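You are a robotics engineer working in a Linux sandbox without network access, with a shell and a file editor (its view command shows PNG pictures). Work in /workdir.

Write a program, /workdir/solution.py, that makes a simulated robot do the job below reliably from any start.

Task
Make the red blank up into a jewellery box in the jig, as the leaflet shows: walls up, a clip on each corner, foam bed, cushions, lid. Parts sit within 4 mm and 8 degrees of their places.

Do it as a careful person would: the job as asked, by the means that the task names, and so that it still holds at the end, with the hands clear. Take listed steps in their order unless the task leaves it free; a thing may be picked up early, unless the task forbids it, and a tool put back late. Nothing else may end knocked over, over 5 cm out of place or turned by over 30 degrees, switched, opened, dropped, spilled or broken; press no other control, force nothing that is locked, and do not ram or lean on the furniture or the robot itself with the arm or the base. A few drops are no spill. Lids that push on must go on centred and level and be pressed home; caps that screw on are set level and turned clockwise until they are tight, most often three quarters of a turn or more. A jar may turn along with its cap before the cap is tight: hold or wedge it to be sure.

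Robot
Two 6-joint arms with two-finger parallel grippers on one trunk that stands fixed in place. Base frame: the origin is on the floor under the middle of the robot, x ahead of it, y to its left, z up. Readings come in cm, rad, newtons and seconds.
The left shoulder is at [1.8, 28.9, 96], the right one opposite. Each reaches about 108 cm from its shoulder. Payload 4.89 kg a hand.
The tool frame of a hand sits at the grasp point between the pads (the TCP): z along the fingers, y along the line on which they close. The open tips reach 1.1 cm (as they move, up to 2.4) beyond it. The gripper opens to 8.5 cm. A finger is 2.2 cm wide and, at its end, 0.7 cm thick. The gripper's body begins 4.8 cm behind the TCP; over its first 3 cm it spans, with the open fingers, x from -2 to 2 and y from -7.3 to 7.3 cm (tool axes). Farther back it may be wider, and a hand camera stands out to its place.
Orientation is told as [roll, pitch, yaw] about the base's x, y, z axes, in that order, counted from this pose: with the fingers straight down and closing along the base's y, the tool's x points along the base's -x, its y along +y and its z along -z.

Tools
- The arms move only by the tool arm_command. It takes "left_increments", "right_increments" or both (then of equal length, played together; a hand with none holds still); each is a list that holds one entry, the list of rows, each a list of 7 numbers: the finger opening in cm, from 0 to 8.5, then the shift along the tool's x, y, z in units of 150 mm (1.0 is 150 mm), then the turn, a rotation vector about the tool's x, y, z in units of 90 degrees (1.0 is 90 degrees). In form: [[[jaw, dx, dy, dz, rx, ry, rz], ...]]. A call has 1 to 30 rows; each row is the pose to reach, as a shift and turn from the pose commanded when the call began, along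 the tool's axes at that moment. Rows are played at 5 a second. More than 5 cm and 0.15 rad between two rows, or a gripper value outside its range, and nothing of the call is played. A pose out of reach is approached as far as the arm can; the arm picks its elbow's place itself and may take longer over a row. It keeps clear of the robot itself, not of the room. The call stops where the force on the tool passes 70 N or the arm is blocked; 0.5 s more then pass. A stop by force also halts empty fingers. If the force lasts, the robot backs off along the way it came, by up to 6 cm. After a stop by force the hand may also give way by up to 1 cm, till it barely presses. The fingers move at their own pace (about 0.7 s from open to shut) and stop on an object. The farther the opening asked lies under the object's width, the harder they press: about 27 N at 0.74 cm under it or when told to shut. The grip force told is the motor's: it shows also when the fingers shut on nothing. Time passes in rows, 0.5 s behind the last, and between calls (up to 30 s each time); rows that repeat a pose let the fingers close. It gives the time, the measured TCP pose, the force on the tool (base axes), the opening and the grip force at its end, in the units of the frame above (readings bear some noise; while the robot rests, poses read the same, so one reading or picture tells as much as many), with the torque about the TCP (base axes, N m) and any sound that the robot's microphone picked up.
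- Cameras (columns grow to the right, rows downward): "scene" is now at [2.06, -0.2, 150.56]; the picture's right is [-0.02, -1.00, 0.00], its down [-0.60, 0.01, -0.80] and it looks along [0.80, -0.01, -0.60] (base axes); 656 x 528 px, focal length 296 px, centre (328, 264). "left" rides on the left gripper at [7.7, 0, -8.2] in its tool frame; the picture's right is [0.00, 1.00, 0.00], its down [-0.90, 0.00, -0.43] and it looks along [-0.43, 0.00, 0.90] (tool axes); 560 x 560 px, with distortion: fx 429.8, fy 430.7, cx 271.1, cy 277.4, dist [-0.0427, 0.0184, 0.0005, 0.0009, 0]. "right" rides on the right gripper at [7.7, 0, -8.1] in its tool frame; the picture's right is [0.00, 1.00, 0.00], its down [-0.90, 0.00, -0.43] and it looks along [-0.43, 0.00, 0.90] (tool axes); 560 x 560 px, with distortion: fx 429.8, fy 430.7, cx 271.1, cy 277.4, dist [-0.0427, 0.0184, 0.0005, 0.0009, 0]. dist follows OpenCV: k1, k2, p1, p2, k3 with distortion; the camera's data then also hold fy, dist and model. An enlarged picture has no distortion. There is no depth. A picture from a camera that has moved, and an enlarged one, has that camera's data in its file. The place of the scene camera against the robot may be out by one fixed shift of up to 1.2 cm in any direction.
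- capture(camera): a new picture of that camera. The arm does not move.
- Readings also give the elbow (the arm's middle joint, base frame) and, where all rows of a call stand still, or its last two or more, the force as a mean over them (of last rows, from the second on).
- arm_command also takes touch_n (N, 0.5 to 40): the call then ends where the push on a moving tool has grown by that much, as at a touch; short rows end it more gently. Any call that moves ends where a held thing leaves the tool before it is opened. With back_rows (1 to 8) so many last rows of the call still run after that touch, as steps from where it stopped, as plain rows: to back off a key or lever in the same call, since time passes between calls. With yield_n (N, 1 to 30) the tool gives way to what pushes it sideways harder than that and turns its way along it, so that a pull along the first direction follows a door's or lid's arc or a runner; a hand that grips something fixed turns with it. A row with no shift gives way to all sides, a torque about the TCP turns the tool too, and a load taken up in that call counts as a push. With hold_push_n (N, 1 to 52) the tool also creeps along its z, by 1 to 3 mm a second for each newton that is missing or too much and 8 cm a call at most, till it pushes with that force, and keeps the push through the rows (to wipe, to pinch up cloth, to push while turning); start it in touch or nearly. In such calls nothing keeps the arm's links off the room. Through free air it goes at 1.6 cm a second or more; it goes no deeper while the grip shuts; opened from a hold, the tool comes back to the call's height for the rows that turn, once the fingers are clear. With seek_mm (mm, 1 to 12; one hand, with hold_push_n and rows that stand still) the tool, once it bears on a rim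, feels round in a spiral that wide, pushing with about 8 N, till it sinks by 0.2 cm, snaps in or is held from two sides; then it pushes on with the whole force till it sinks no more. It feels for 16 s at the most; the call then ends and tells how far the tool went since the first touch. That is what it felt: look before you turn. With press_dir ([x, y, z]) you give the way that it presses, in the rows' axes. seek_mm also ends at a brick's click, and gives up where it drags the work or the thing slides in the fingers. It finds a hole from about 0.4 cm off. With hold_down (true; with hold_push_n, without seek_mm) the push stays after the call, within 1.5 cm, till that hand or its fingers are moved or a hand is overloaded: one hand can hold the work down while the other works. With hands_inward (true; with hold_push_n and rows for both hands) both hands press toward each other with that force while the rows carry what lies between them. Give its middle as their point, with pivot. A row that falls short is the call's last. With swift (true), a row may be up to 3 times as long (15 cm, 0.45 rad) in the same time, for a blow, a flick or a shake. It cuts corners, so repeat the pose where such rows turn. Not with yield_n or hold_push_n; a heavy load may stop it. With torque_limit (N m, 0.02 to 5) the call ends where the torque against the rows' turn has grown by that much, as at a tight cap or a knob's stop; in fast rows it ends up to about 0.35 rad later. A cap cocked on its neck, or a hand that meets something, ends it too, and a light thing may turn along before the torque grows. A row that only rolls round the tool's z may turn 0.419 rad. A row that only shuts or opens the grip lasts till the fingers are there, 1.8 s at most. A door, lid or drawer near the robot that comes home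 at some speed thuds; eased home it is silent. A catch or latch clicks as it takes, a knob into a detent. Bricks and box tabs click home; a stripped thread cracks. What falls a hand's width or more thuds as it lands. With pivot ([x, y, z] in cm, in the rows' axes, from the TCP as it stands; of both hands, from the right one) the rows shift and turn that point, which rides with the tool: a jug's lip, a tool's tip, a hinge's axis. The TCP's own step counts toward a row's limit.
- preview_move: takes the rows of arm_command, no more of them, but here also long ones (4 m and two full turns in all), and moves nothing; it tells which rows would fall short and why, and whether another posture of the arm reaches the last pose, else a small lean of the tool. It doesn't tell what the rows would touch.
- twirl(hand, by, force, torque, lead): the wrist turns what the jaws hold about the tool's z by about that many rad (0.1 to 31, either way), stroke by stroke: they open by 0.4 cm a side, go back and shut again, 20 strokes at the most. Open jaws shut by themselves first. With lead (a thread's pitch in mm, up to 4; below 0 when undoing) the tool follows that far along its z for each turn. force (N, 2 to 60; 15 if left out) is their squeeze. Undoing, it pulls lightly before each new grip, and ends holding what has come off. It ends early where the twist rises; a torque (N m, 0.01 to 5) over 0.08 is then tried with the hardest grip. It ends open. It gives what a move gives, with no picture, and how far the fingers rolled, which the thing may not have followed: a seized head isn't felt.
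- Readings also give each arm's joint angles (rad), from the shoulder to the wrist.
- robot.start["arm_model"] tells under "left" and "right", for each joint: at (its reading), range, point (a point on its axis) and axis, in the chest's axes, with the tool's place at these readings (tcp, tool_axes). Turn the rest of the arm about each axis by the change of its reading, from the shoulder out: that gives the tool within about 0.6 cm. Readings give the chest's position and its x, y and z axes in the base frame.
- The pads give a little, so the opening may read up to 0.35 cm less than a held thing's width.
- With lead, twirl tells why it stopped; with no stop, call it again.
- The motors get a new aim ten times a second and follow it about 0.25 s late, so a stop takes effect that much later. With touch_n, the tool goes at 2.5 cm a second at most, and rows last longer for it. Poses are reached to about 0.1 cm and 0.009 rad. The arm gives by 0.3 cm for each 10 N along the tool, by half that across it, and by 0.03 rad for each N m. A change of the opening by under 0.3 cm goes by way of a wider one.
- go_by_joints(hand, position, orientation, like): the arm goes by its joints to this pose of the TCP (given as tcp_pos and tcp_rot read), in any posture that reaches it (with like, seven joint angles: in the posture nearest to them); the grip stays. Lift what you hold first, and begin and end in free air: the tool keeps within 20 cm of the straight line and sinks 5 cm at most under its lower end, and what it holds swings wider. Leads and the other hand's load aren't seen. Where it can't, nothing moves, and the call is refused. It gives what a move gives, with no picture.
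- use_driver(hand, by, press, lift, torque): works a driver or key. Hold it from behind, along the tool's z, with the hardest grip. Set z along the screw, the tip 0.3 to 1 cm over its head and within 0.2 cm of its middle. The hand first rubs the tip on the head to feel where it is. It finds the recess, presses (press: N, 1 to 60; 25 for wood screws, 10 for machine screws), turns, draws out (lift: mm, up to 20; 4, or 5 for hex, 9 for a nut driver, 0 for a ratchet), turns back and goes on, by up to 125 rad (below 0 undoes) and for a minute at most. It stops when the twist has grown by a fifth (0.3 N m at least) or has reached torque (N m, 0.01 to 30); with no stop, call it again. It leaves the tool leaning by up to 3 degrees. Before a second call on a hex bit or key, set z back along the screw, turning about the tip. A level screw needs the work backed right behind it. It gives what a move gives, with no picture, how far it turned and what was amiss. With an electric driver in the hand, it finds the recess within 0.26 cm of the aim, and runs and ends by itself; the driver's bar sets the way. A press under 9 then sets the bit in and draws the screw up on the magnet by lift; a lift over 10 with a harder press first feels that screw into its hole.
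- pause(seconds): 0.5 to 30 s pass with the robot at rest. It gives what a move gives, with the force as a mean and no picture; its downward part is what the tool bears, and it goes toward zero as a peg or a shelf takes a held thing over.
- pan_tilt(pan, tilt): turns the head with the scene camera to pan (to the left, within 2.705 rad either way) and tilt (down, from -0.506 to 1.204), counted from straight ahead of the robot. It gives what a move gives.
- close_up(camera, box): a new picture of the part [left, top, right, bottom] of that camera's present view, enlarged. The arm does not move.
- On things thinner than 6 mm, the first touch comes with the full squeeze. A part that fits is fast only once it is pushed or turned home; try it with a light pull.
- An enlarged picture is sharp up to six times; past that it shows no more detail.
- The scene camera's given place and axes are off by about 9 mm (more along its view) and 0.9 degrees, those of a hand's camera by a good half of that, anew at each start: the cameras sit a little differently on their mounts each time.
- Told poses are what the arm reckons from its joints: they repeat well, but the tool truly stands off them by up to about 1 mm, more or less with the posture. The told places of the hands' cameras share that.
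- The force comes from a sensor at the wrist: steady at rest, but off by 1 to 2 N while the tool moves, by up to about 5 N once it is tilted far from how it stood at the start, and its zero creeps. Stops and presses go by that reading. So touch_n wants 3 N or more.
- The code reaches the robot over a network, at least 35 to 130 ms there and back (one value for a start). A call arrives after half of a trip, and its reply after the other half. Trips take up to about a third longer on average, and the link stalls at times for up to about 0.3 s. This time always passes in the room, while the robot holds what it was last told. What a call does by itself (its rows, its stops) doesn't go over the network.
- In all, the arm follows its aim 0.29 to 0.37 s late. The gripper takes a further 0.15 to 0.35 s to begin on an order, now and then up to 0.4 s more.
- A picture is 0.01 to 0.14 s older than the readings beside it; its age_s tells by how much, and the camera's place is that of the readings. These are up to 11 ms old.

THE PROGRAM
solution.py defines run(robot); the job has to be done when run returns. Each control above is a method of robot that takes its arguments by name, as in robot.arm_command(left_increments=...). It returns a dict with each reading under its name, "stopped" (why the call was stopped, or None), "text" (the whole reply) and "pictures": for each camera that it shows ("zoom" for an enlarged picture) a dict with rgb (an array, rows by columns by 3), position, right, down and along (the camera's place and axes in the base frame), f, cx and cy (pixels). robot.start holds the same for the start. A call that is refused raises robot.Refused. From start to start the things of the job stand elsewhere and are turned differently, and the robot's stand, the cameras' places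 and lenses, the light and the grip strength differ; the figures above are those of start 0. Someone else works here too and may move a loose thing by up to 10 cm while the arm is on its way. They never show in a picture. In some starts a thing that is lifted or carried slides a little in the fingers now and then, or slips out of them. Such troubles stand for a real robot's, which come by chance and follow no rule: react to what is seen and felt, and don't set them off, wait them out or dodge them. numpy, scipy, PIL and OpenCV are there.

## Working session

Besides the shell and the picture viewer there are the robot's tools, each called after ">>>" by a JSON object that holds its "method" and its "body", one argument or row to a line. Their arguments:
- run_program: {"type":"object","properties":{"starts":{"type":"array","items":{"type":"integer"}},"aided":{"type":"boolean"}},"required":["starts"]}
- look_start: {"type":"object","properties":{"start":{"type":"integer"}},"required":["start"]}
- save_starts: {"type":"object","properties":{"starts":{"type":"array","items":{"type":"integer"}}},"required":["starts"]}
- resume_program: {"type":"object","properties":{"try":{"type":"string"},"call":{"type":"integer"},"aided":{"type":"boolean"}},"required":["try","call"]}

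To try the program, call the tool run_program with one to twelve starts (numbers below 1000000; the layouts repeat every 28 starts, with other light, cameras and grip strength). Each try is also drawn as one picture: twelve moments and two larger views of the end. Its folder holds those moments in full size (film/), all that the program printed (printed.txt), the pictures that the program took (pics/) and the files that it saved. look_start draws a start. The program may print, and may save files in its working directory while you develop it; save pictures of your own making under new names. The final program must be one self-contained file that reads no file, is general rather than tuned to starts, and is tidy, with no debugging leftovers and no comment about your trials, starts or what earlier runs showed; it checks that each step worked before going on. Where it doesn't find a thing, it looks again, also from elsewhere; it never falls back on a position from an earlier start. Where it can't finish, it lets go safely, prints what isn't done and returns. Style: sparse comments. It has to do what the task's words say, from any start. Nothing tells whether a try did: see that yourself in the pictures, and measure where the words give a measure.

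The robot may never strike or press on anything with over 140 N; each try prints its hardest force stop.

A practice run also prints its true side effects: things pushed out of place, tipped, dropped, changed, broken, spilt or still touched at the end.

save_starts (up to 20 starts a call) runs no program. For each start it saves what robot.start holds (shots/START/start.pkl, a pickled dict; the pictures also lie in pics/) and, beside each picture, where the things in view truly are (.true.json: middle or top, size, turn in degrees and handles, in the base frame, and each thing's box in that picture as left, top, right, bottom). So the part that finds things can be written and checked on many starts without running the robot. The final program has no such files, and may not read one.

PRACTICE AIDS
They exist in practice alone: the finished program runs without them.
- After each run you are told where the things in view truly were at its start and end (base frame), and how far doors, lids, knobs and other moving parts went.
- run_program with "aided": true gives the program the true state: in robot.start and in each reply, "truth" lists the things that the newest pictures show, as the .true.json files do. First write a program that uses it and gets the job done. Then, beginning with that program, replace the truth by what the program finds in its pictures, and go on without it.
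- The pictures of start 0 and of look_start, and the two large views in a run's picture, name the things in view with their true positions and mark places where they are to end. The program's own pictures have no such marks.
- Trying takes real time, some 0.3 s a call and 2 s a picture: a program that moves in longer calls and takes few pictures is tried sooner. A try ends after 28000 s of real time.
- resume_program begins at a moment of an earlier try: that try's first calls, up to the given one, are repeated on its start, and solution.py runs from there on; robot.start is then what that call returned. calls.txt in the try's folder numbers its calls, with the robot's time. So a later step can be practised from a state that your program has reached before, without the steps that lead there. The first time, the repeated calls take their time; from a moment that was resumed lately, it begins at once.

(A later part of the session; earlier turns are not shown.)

```bash
cd /workdir/dev; cat c6_grasp.py c7_bench.py
```

```text
# ---------------------------------------------------------------- grasps

class Grasp:
    """A tool pose in a part's frame, with the width it holds and what it costs to rely on it.

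    play: room beside each finger. fits: the part can be seated with it. rough: it holds on corners only.
    """

    def __init__(self, axes, tip, width, cost, play, fits=True, rough=False):
        self.tool = pose(tip - axes[:, 2] * tip_reach(width), axes)
        self.width, self.opening = width, width + 2 * play
        self.cost, self.fits, self.rough = cost, fits, rough


def grasps_across(shape, y, middle, width, depths, sides, least, spacing):
    """Tool axes, tip place and pad area of the grips that close along y on two faces of a shape."""
    skin = shape.skin(spacing)
    skin = skin[shape.depth(skin) > -0.01] - middle
    across = skin @ y
    faces = [skin[abs(across - s * width / 2) < 0.06] for s in (1, -1)]
    beside = skin[(abs(across) > width / 2 + 0.08) & (abs(across) < width / 2 + 1.5)]
    for angle in np.radians(np.arange(0, 360, 15)):
        z = turn(y * angle) @ np.roll(y, 1)
        x = np.cross(y, z)
        flat = np.column_stack([x, z])
        patches, others = [(face @ flat).astype(np.float32) for face in faces], beside @ flat
        for side, depth in itertools.product(sides, depths):
            tip = min(p[:, 1].min() for p in patches) + depth
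            held = [p[(abs(p[:, 0] - side) < 1.1) & (p[:, 1] < tip) & (p[:, 1] > tip - 3.5)] for p in patches]
            if min(map(len, held)) < 3 or np.any((abs(others[:, 0] - side) < 1.25) & (others[:, 1] < tip + 0.15)):
                continue
            area = cv2.intersectConvexConvex(*map(cv2.convexHull, held))[0]
            if area > least:
                for s in (1, -1):
                    yield np.column_stack([s * x, s * y, z]), middle + side * x + tip * z, area


def clip_grasps():
    found, depths, sides = [], (0.6, 0.85, 1.1, 1.4, 1.7), np.arange(-1.6, 1.7, 0.27)
    for y, middle, width, cost in [(EY, -0.84 * EY, 0.72, 0), (EX, -0.84 * EX, 0.72, 0), (EZ, 0 * EZ, 1.6, 0.6),
                                   (EX, 0 * EX, 2.4, 0.4), (EY, 0 * EY, 2.4, 0.4)]:
        for axes, tip, area in grasps_across(CLIP.shape, y, middle, width, depths, sides, 0.3, 0.08):
            fits = width < 1 and area > 0.75 and axes[2, 2] < -0.85 and tip[2] - 1.1 * abs(axes[2, 0]) > -0.36
            hidden = axes[:, 0] @ (1, 1, 0) > 0
            found.append(Grasp(axes, tip, width, cost + 1 / area + 0.3 * hidden, 0.4, fits))
    return found


def cushion_grasps():
    found, depths, sides = [], (0.9, 1.4, 2.0, 2.6), np.arange(-2.1, 2.2, 0.7)
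    solid = Shape([rounded((1.8, 3.15, 1.35), 0.2)])
    for y, width, cost in [(EX, 3.6, 0), (EZ, 2.7, 0), (EY, 6.3, 0.5)]:
        for axes, tip, area in grasps_across(solid, y, 0 * y, width, depths, sides, 0.9, 0.15):
            off = np.linalg.norm(tip - axes[:, 2] * (tip @ axes[:, 2]))
            found.append(Grasp(axes, tip, width, cost + 1.5 / area + 0.3 * off, 0.45))
    return found


def handle_grasps(y, top, width, depth, play):
    """Grips from above on a bar that runs through a part's middle."""
    found = []
    for lean, s in itertools.product(np.radians(np.arange(-35, 36, 5)), (1, -1)):
        z = turn(y * lean) @ -EZ
        tip = EZ * (top - depth + 1.1 * abs(sin(lean)))
        found.append(Grasp(np.column_stack([s * np.cross(y, z), s * y, z]), tip, width, abs(lean), play))
    return found


def rough_grasps(shape, T, ground):
    """Grips on whatever corners and edges of a posed part lie opposite each other; good only for laying it anew."""
    found, points = [], np.vstack([shape.points, shape.corners])
    side, depth = block(np.arange(-1.6, 1.7, 0.2), np.arange(0.5, 2.8, 0.2), (0,)).T[:2]
    leans = [lean for lean in block(*[np.arange(-0.8, 0.9, 0.2)] * 2, (0,)) if np.linalg.norm(lean) < 0.85]
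    tips = block(np.linspace(-1.1, 1.1, 5), (0, 0.95), (0,))
    for lean, spin in itertools.product(leans, np.arange(18) * pi / 18):
        axes = T[:3, :3].T @ turn(lean) @ DOWN @ turn(EZ * spin)
        x, y, z = (points @ axes).T.astype(np.float32)
        tip = z.min() + depth
        inward = np.minimum(1.1 - abs(x - side[:, None]), tip[:, None] - z).astype(np.float32)
        bitten = inward > np.float32([-0.1, 0.15, 0.3, 0.45])[:, None, None]
        lows, highs = np.where(bitten, y, 9).min(2), np.where(bitten, y, -9).max(2)
        low, high, missed = lows[1], highs[1], np.maximum(lows - lows[0], highs[0] - highs) > 0.08
        ends = np.hstack([np.column_stack([side, end, tip])[:, None] + s * tips for s, end in [(-1, low), (1, high)]])
        ends = apply(T @ pose(R=axes), ends)
        tight = sum(w * (ground.sunk(ends, k).max(1) > 0) for k, w in enumerate((5, 3, 1.5, 0.5)))
        cost = 0.3 * abs(side) + 0.5 * abs(depth - 1.6) + 10 * missed[2] + 2 * missed[3]
        good = np.flatnonzero(~missed[1] & (high - low > 0.6) & (high - low < 7.6))
        for k in good[np.argsort((tight + cost)[good])[:4]]:
            a, b = ((x + 1j * z)[(inward[k] > 0.15) & (abs(y - end) < 0.04)] for end in (low[k], high[k]))
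            middle, width = axes @ (side[k], (low[k] + high[k]) / 2, tip[k]), high[k] - low[k]
            skew = abs(a[:, None] - b).min() / width
            if skew < 0.3:
                found += [Grasp(axes * (s, s, 1), middle, width, 3 + cost[k] + 6 * skew, 0.3, fits=False, rough=True)
                          for s in (1, -1)]
    return found


def cramped(clearance):
    return 10 - 30 * clearance if clearance < 0 else float(np.interp(clearance, Ground.MARGINS, (6, 2.5, 0.9, 0.3, 0.1, 0)))


def strain(arm, tool, grasp, ground):
    """What speaks against the hand opening and closing at a pose; infinite where it can't."""
    back = shifted(tool, -6 * tool[:3, 2])
    postures = [arm.posture(T) for T in (tool, raised(tool, 7), back)]
    if not all(postures):
        return np.inf
    wide = hand_points(grasp.opening)
    points = [apply(tool, wide), apply(tool, hand_points(grasp.width)),
              apply(between(tool, back, 0.5), wide[::3]), apply(back, wide[::3])]
    return (cramped(ground.clearance(np.vstack(points))) + 2 / min(p[0] for p in postures) ** 2
            + 4 * max(max(abs(p[1]) for p in postures) - 2.7, 0))


def plan(arm, T, grasps, targets, ground, floor, misses):
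    """The cheapest grasp to take a part from pose T to one of the targets, given as (cost, pose, is its final place)."""
    tools = np.array([g.tool for g in grasps])
    square = block((-1, 1), (-1, 1), (1,))
    tips = np.array([apply(g.tool, square * (1.1, g.opening / 2 + 0.7, tip_reach(g.opening))) for g in grasps])

    def leaning(P, lowest):
        tilt = np.arccos(np.clip(-tools[:, :3, 2] @ P[2, :3], -1, 1))
        return np.where((tilt < 1.1) & ((tips @ P[2, :3]).min(1) + P[2, 3] > lowest), (tilt / 0.7) ** 2, np.inf)

    unfit = np.array([0 if g.fits else np.inf for g in grasps])
    picking = leaning(T, floor + TABLE - BOARD) + [g.cost for g in grasps]
    for tool in misses:
        picking += 3 * np.exp(-np.linalg.norm(abs(T @ tools)[:, :3, :3] - abs(tool)[:3, :3], axis=(1, 2)) ** 2 / 0.1)
    placing = np.array([cost + leaning(P, floor + 0.1) + (unfit if final else 0) for cost, P, final in targets])
    best = (np.inf, None, None)
    for i in np.argsort(picking + placing.min(0)):
        if picking[i] + placing[:, i].min() >= best[0]:
            break
        so_far = picking[i] + strain(arm, T @ tools[i], grasps[i], ground)
        for k in np.argsort(placing[:, i]):
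            if so_far + placing[k, i] + 0.2 >= best[0]:
                break
            cost = so_far + placing[k, i] + strain(arm, targets[k][1] @ tools[i], grasps[i], ground)
            if cost < best[0]:
                best = cost, grasps[i], targets[k]
    return best


# ---------------------------------------------------------------- looking and handling

# Places in the jig's frame that each hand looks down on to search the bench.
SWEEP = [(-4, 17), (-5, 4), (13, 10), (15, -5), (13, -18), (15, -31), (6, -42), (-5, -32), (-5, -15)]
LEFT_SWEEP = [(0, 42), (-4, 26), (12, 32), (8, 54), (-8, 52)]


class Part:
    def __init__(self, kind, T):
        self.kind, self.shape, self.pose = kind, kind.shape, T
        self.fitted, self.lost, self.moves, self.misses = False, False, 0, []

    def missed_here(self):
        """The tool poses at which a grip has failed near the part's present place."""
        return [tool for tool in self.misses if apart(tool, self.pose)[0] < self.kind.radius + 3]


class Tray:
    def __init__(self, shape, T):
        self.shape, self.pose, self.home = shape, T, T


class Bench:
    """The two arms and what they know of the bench."""

    def __init__(self, robot):
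        self.left, self.right = Arm(robot, 'left'), Arm(robot, 'right')
        self.J, self.fixed, self.trays, self.parts, self.views = None, [], [], [], []
        self.front = self.end = -np.inf
        self.working = self.left

    def at(self, x, y, z=0.0):
        return apply(self.J, (x, y, z))

    def solids(self, without):
        return [(thing.shape, thing.pose) for thing in self.trays + self.parts if thing is not without]

    def ground(self, without=None):
        return Ground(self.J, self.fixed + self.solids(without)) if self.fixed else None

    def screens(self, point, without=None):
        """The things that may hide a place from a camera."""
        near = [(shape, T) for shape, T in self.solids(without) if shape.depth(apply(inv(T), point)) < 9]
        return [(FIXTURE, self.J, -0.15)] + [(shape, T, -0.05) for shape, T in near]

    def on_table(self, points):
        q = apply(inv(self.J), points)
        return (q[..., 0] > self.front - 0.5) & (q[..., 0] < 27) & (q[..., 1] > self.end - 0.5) & (q[..., 1] < 62)

    def travel(self, arm, target, ground, load=np.zeros((0, 3)), jaw=None, hold=2):
        """Goes to a pose, no higher over the things on the way than it has to."""
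        if ground is None:
            return arm.go(target, jaw, hold)
        route = [arm.aim] + arm.spins(arm.aim, target)
        points = np.vstack([hand_points(arm.jaw)[::4], hand_points(arm.jaw if jaw is None else jaw)[::4], load])
        steps = [between(A, B, k) for A, B in zip(route, route[1:]) for k in (0, 0.33, 0.67)] + [target]
        lifts = [(T[2, 3], ground.sunk(apply(T, points), -1).max() + 0.6) for T in steps]
        height = max((z + lift for z, lift in lifts if lift > 0), default=0)
        high = [raised(T, max(height - T[2, 3], 0)) for T in route]
        if high[0][2, 3] > route[0][2, 3]:
            high.insert(0, high[0])
        if high[-1][2, 3] > target[2, 3]:
            high += [high[-1], target]
        arrived = arm.move(*high, step=4.7, swing=0.145, jaw=jaw, hold=hold)
        # Rows are relative, so small errors would add up unless the aim is reset at rest.
        log('   travel', *apart(arm.aim, arm.pose)) if apart(arm.aim, arm.pose)[0] > 0.3 else None
        arm.aim = arm.pose
        return arrived

    def sight(self, arm, point, distance, ground, lean, spin):
        """The reachable and clear pose nearest to the wanted one that looks at a point."""
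        for extra, more in itertools.product((0, 4, 9), (0, 0.1, 0.2, 0.3, 0.45, 0.6)):
            T = arm.sighting(point, distance + extra, lean + more, spin)
            posture = arm.posture(T)
            if posture and posture[0] > 2 and (not ground or ground.sunk(apply(T, hand_points(8.5)[::4]), -1).max() < -0.7):
                return T

    def viewpoints(self, arm, point, kind, ground):
        """Three poses that show a part well and from different sides."""
        options = []
        marks = point + block((-0.4, 0.4), (-0.4, 0.4), (0.2,)) * kind.radius
        for lean, spin in itertools.product((0.05, 0.3, 0.55), np.linspace(-2.7, 2.7, 9)):
            T = self.sight(arm, point, 20 + 0.9 * kind.radius, ground, lean, spin)
            if T is not None:
                way = unit((T @ arm.mount)[:3, 3] - point)
                blocked = (ground.sunk(marks[:, None] + np.arange(1, 10, 0.15)[:, None] * way) > 0).any(1).mean()
                options.append((way[2] - blocked, way, spin, T))
        chosen = []
        while options and len(chosen) < 3:
            worth = [w + 2 * min([0.6] + [np.linalg.norm(way - other[1]) for other in chosen]) for w, way, _, _ in options]
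            chosen.append(options.pop(int(np.argmax(worth))))
        chosen.sort(key=lambda option: option[2])
        now = arm.posture(arm.aim)
        return [option[3] for option in (chosen[::-1] if now and now[1] > 0 else chosen)]

    def shoot(self, arm, poses, ground, point=None, width=None):
        """Takes a picture from each pose, with the other arm out of the way."""
        views = []
        if arm is not self.working:
            self.park(self.working)
            self.working = arm
        for T in poses:
            if T is not None:
                self.travel(arm, T, ground, jaw=8.5)
                views.append(arm.look(point, width))
        return views

    def views_of(self, arm, kind, point, part):
        poses = self.viewpoints(arm, point, kind, self.ground(part))
        return self.shoot(arm, poses, self.ground(), point, 2.4 * kind.radius + 3.5)

    def inspect(self, arm, kind, point, part=None):
        """The pose of a part of that kind near a point, or None."""
        views = self.views = self.views_of(arm, kind, point, part)
        if not views:
            return None
        others = [p for p in self.parts if p is not part]
        found = kind.locate(views, point, self.on_table, others, self.screens(point, part), [part.pose] if part else [])
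        log('inspect', kind.name, point - self.J[:3, 3], [(f[0], f[1], round(np.degrees(tilt_of(f[2])))) for f in found[:2]], found and err(kind, found[0][2]))
        save('inspect', views, kind=kind.name, point=point, J=self.J, balance=arm.balance, edges=(self.front, self.end))
        if not found or not convincing(*found[0][:2]):
            return None
        # A cushion's top and bottom look alike; one on its side has most likely rolled away from the jig.
        T, top = found[0][2], EZ + 0.3 * unit(point - self.J[:3, 3]) + (0.6 * part.pose[:3, 2] if part else 0)
        return T @ pose(R=DOWN) if kind is CUSHION and T[:3, 2] @ top < 0 else T

    def calibrate(self, arm, J, slack):
        """Fits the jig and the camera's mount to views from all round, and notes the camera's colour cast."""
        ways = [(0.3, -1.6, 27), (0.15, 0, 27), (0.55, 0, 30), (0.3, 1.6, 27), (0.45, 2.8, 27)]
        poses = [self.sight(arm, J[:3, 3], distance, None, lean, spin) for lean, spin, distance in ways]
        views = self.views = self.shoot(arm, poses, None, J[:3, 3], 24)
        fits = []
        # The hunt only shifts the outline; its size depends on where the camera sits along its view.
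        for ahead in (0, 0.8, -0.8, 1.6, -1.6, 2.4, -2.4):
            T, arm.mount = J, arm.told_mount @ pose(EZ * ahead)
< truncated lines 281-327 >
...len(found) == count or any(np.linalg.norm((point - q)[:2]) < 0.8 * kind.radius for q in known):
                continue
            T = self.inspect(arm, kind, point)
            if T is not None and all(np.linalg.norm(T[:3, 3] - q) > 0.5 * kind.radius for q in known):
                found.append(Part(kind, T))
                self.parts.append(found[-1])
        return found

    def survey(self):
        """Maps the table's edges, the trays and all the parts."""
        views = self.overlook(self.right, SWEEP)
        self.front, self.end = table_edges(views, self.J)
        self.trays = [Tray(shape, T) for shape, T in trays_in(views, self.J)]
        save('survey', views, J=self.J, balance=self.right.balance)
        for kind, count, z in [(BED, 1, 0), (CUSHION, 2, 0), (CLIP, 4, 0), (BLANK, 1, RAILS)]:
            self.gather(self.right, views, kind, count, z)
        self.calibrate(self.left, self.J, (0.15, 0.15, 0.02, 0.001, 0.001, 0.01))
        self.gather(self.left, self.overlook(self.left, LEFT_SWEEP[:1], 40), LID, 1, 0.7)

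    def search(self, arm, kind, near=None):
        """A part of that kind that is not known yet: looks round a place first, then everywhere."""
        sweeps = [(self.right, SWEEP), (self.left, LEFT_SWEEP)][::1 if arm is self.right else -1]
        rounds = [(*sweep, distance) for distance in (34, 27) for sweep in sweeps]
        if near is not None:
            x, y, _ = apply(inv(self.J), near)
            rounds.insert(0, (arm, [(x, y + 6), (x, y - 6)], 36))
        for eye, places, distance in rounds:
            found = self.gather(eye, self.overlook(eye, places, distance), kind, 1, 0.7)
            if found:
                return found[0]
        raise Trouble(f'a {kind.name} was not found')

    def renew(self, arm, part):
        """Looks where a part is now."""
        others = [p.pose[:3, 3] for p in self.parts if p.kind is part.kind and p is not part]
        T = None if part.lost else self.inspect(arm, part.kind, part.pose[:3, 3], part)
        if T is None or any(np.linalg.norm(T[:3, 3] - q) < 0.5 * part.kind.radius for q in others):
            self.parts.remove(part)
            T = self.search(arm, part.kind, part.pose[:3, 3]).pose
            self.parts[-1] = part
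        part.pose, part.lost = T, False

    def review_others(self, arm, part, point):
        """Looks whether another loose part has come to lie near a point; tells whether one had to be mapped anew."""
        near = [p for p in self.parts
                if p is not part and not p.fitted and np.linalg.norm(p.pose[:3, 3] - point) < p.kind.radius + 17]
        views, moved = self.overlook(arm, [apply(inv(self.J), point)[:2]]) if near else [], False
        for view, other in itertools.product(views, near):
            mask, scale = other.kind.mask_round(view, other.kind.colours[0], point, self.on_table, self.parts, 7)
            if mask.any(): log('review', other.kind.name, mask.sum() / scale ** 2)
            if mask.sum() > 1.2 * scale ** 2:
                before = other.pose
                self.renew(arm, other)
                moved |= apart(before, other.pose)[0] > 0.5
        return moved

    def approach(self, arm, part, grasp, sure):
        """Brings the open hand before a part; gives the pose to grip it at, or None if it is no longer there."""
        kind, tool = part.kind, part.pose @ grasp.tool
        self.travel(arm, shifted(tool, -6 * tool[:3, 2]), self.ground(), jaw=grasp.opening)
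        views, screens = [arm.look(part.pose[:3, 3], 2.4 * kind.radius + 1.5)], self.screens(part.pose[:3, 3], part)
        T = fit(views, kind.shape, part.pose, [0.25, 0.15, 0.1], (0.03, 0.03, 0.01, 0.003, 0.003, 0.02), screens=screens)[0]
        support = kind.support(views, T, screens)
        log('take', kind.name, support, T[:3, 3] - part.pose[:3, 3], err(kind, T))
        save('take', views, kind=kind.name, T=part.pose, J=self.J, balance=arm.balance)
        if convincing(*support):
            return T @ grasp.tool
        return tool if sure else None

    def take(self, arm, tool, grasp):
        """Grips at a pose; tells whether the fingers hold the part and nothing else."""
        arm.move(shifted(tool, -3 * tool[:3, 2]), step=1.5, hold=1)
        arm.move(tool, step=0.6, hold=2, touch_n=6)
        if apart(arm.pose, tool)[0] < 0.35:
            arm.grip(0 if grasp.rough else grasp.width - 0.8)
            log('gripped', grasp.width, arm.gap, arm.force)
            if arm.holds(grasp.width):
                return True
        self.release(arm, grasp)
        return False

    def release(self, arm, grasp):
        arm.grip(grasp.opening)
        arm.move(shifted(arm.aim, -4 * arm.aim[:3, 2]), step=1.2)

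    def in_hand(self, arm, kind, held):
        """The pose of a part in the hand, where it can only have slid and turned between the pads."""
        view, found = arm.look(apply(arm.pose, held[:3, 3]), 2.4 * kind.radius + 0.5), []
        pad = pose(EZ * (tip_reach(arm.gap) - 0.5))
        # One view hardly tells a clip's shift sideways from a slide down; only the slide is likely.
        slack = (0.04, 0.05, 0.3, 0.003, 0.03, 0.003) if kind is CLIP else (0.3, 0.05, 0.3, 0.003, 0.15, 0.003)
        for angle, hunt in [(0, 0), (0, 0.7)] + [(s * a, 0.7) for a in (0.15, 0.3, 0.5) for s in (1, -1)]:
            T = arm.pose @ pad @ pose(R=turn(EY * angle)) @ inv(pad) @ held
            T = fit([view], kind.shape, T, [0.3, 0.2, 0.12, 0.08, 0.06], slack, arm.pose[:3, :3], hunt=hunt)[0]
            edges = evidence(view, kind.shape, T) / kind.radius
            found.append((edges - 0.2 * hunt - 0.6 * sqrt(abs(angle)) * (2 if kind is CLIP else 1), inv(arm.pose) @ T))
        edges, T = max(found, key=lambda f: f[0])
        T[1, 3] = held[1, 3]
        log('in hand', kind.name, edges, T[:3, 3] - held[:3, 3], turn_of(T @ inv(held)), err(kind, arm.pose @ T))
        save('hand', [view], kind=kind.name, held=held, T=arm.pose @ T, J=self.J, balance=arm.balance)
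        return T if edges > 0.4 else None

    def carry(self, arm, part, grasp, target):
        """Takes a gripped part to a pose; gives its pose in the hand then, or None if it is not seen there."""
        held = inv(grasp.tool)
        self.travel(arm, target @ grasp.tool, self.ground(part), apply(held, part.kind.skin[::3]))
        part.pose, part.lost = arm.pose @ held, not arm.holds(grasp.width)
        return None if part.lost else self.in_hand(arm, part.kind, held)

    def set_down(self, arm, part, grasp, target):
        """Lays a gripped part down by touch and lets go of it."""
        hover = raised(target, 1.8)
        held = self.carry(arm, part, grasp, hover)
        if arm.holds(grasp.width):
            known = held is not None and not grasp.rough and arm.posture(target @ inv(held))
            if known:
                arm.move(hover @ inv(held), step=1)
            arm.move(raised(arm.aim, -1.8 if known else -2.5), step=0.4, hold=1, touch_n=4)
            part.pose = target
        self.release(arm, grasp)

    def stages(self, arm, part, rests):
        """Targets for laying a part down on a free stretch of the board, in each of the given ways."""
        points = apply(self.J, block(np.arange(-11, 8), np.arange(-36, 40), (BOARD,)))
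        later, now = (np.linalg.norm((points - a.base)[:, :2], axis=1) for a in (self.right, arm))
        worth = (np.minimum(self.ground(part).room(points) - part.kind.radius, 4.5)
                 - 0.1 * abs(later - 72) - 0.3 * np.maximum(now - 82, 0))
        for tool in part.misses:
            worth -= 3 * (np.linalg.norm(points - tool[:3, 3], axis=1) < 7)
        targets = []
        for _ in range(3):
            spot = points[worth.argmax()]
            worth[np.linalg.norm(points - spot, axis=1) < 8] -= 10
            away = unit((spot - self.right.base)[:2])
            for (cost, rest), yaw in itertools.product(rests, np.arange(12) * pi / 6):
                R = turn(EZ * yaw) @ rest
                # A part is easiest to right with its top toward the arm; a clip that stands like a roof, with it sideways.
                top, roof = R[:2, 2], part.kind is CLIP and R[2, 0] + R[2, 1] < -0.5
                averted = 3 * abs(top @ away) if roof else 1.5 * (top @ away + np.linalg.norm(top))
                targets.append((cost + averted, pose(spot - EZ * (part.shape.corners @ R[2]).min(), R), False))
        return targets

    def pointing(self, arm, point, spin=0.0):
        """The most upright pose that puts the lowest edge of the shut finger tips on a point."""
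        for lean in np.arange(0.03, 0.8, 0.05):
            T = arm.leaning(point, lean, spin)
            edge = -np.sign(T[2, :2].round(3)) * (1.1, 0.7)
            T = shifted(T, -T[:3, :3] @ (*edge, tip_reach(0)))
            if all(posture and posture[0] > 1.5 for posture in map(arm.posture, (T, raised(T, 4)))):
                return T

    def press(self, arm, point, force, depth, pull=(0, 0)):
        """Presses on a point with shut fingers, up to a force or a depth; gives how far down they got.

        Sideways the fingers give way, but for a pull that is a share of the push.
        """
        T = self.pointing(arm, point)
        if T is None:
            raise Trouble('the jig is out of reach')
        self.travel(arm, raised(T, 1.5), self.ground(), jaw=0, hold=3)
        zero, push = arm.force, np.zeros(3)
        arm.move(T, step=0.6, hold=1)
        for _ in range(int(2 * depth + force / 5) + 3):
            aside = np.clip(0.025 * (push[:2] + np.multiply(pull, push[2])), -0.3, 0.3) * (push[2] > 4)
            arm.move(shifted(arm.aim, (*aside, -min(0.45, 0.03 * force))), hold=2)
            push, sunk = arm.force - zero, T[2, 3] - arm.pose[2, 3]
            if push[2] > force or sunk > depth or arm.stopped:
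                break
        log('press', apply(inv(self.J), point), push, sunk)
        arm.move(shifted(arm.pose, -1.5 * T[:3, 2]), step=1.0)
        return sunk

    def trays_near(self, part, reach):
        body = apply(part.pose, part.kind.skin)
        shallow = [tray for tray in self.trays if tray.shape is not TRAYS[0]]
        return [tray for tray in shallow if tray.shape.depth(apply(inv(tray.pose), body)).min() < reach]

    def review_trays(self, arm, part):
        """Looks again at the trays that the hand may have shifted beside a part."""
        for tray in self.trays_near(part, 3.0):
            x, y, _ = apply(inv(self.J), tray.pose[:3, 3])
            views = self.overlook(arm, [(x - 3, y - 4), (x - 3, y + 4)], 30)
            T, agree = fit(views, tray.shape, tray.pose, [0.4, 0.3, 0.25, 0.2], (1, 1, 0.01, 0.001, 0.001, 0.1), hunt=1.5)
            log('tray again', agree, (T - tray.pose)[:3, 3], yaw_of(T) - yaw_of(tray.pose))
            save('tray', views, T=T, old=tray.pose, k=TRAYS.index(tray.shape))
            if agree > 0.3:
                tray.pose = T

    def draw_tray(self, arm, tray, part):
        """Draws a tray a little away from a part beside it; tells whether there was a way to."""
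        ground, (*half, high) = self.ground(tray), tray.shape.corners.max(0)
        local = apply(inv(tray.pose), part.pose[:3, 3])[:2]
        k = np.argmax(abs(local) - half)
        way, rim = -np.sign(local[k]) * tray.pose[:3, k], apply(tray.pose, tray.shape.points)
        others = Ground(self.J, self.fixed + [(t.shape, t.pose) for t in self.trays if t is not tray])
        shifts = [s * way for s in (2.0, 1.5, 1.0) if others.sunk(rim + s * way + 0.5 * EZ, 3).max() < 0
                  and apart(shifted(tray.pose, s * way), tray.home)[0] < 3.3]
        if abs(local[k]) < half[k] or not shifts:
            return False
        options = []
        for across, side, along in itertools.product((0, 1), (1, -1), (-3, 0, 3)):
            spot = np.roll((side * (half[across] - 0.12), along), across)
            for grasp in handle_grasps((EX, EY)[across], high, 0.25, 1.0, 0.5):
                tool = tray.pose @ level((*spot, 0)) @ grasp.tool
                cost = grasp.cost + sum(strain(arm, T, grasp, ground) for T in (tool, shifted(tool, shifts[0])))
                options.append((cost, tool, grasp))
        cost, tool, grasp = min(options, key=lambda option: option[0])
        log('draw tray', cost, shifts[0], (inv(tray.pose) @ tool)[:3, 3], grasp.cost)
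        if cost > 4:
            return False
        self.travel(arm, shifted(tool, -6 * tool[:3, 2]), self.ground(), jaw=grasp.opening)
        if self.take(arm, tool, grasp):
            arm.move(shifted(arm.aim, shifts[0]), step=0.3, hold=1, touch_n=5)
            tray.pose = shifted(tray.pose, (arm.pose - tool)[:3, 3] * (1, 1, 0))
            self.release(arm, grasp)
        return True

    def drag(self, arm, part):
        """Drags a part out of a tight spot under the shut fingers; tells whether there was a way to."""
        ground, body = self.ground(part), apply(part.pose, part.kind.skin)
        foot, top = np.array([*part.pose[:2, 3], body[:, 2].min() + 0.2]), body[body[:, 2] > body[:, 2].max() - 0.15]
        spot = top[np.linalg.norm(top - top.mean(0), axis=1).argmin()]
        crowd = cv2.GaussianBlur(np.clip(ground.maps[-2] - foot[2] - 0.3, 0, 2.5), (0, 0), 1.5 / ground.CELL)
        lines = foot + np.arange(0, 6, 0.25)[:, None] * np.array([turn(EZ * k * pi / 24) @ EX for k in range(48)])[:, None]
        free = np.cumprod((abs(ground.sunk(lines, -2) - 0.1) < 0.5) & self.on_table(2 * lines - foot), axis=1)
        cells = ground.cells(lines)
        relief = crowd[tuple(cells[0, 0])] - crowd[cells[..., 0], cells[..., 1]]
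        gain = free * (relief - 0.03 * np.linalg.norm(lines - foot, axis=2))
        shift, T = lines.reshape(-1, 3)[gain.argmax()] - foot, self.pointing(arm, spot)
        if gain.max() < 0.12 or T is None:
            return False
        room = min(ground.clearance(apply(shifted(T, k * shift - 0.15 * EZ), hand_points(0))) for k in np.linspace(0, 1, 6))
        log('drag', gain.max(), shift, room, pi - tilt_of(T), apply(inv(part.pose), spot))
        if room <= 0:
            return False
        self.travel(arm, raised(T, 1.5), self.ground(), jaw=0, hold=3)
        arm.move(raised(T, -0.4), step=0.25, hold=1, touch_n=3)
        arm.move(raised(arm.aim, -0.15), shifted(arm.aim, shift - 0.15 * EZ), step=0.2, hold=1)
        log('dragged', arm.force, (arm.pose - T)[:3, 3])
        arm.move(raised(arm.aim, 2), step=0.7)
        part.pose = shifted(part.pose, shift / 2)
        return True

    def make_room(self, arm, part):
        return any(self.draw_tray(arm, tray, part) for tray in self.trays_near(part, 1.2)) or self.drag(arm, part)

    def clear_hands(self):
        """Sets down whatever the hands still hold and takes them away."""
        for arm in (self.right, self.left):
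            if arm.gap > arm.jaw + 0.12:
                arm.move(raised(arm.aim, -15), step=0.5, touch_n=5)
                arm.grip(arm.gap + 1)
        self.park(self.working)
```

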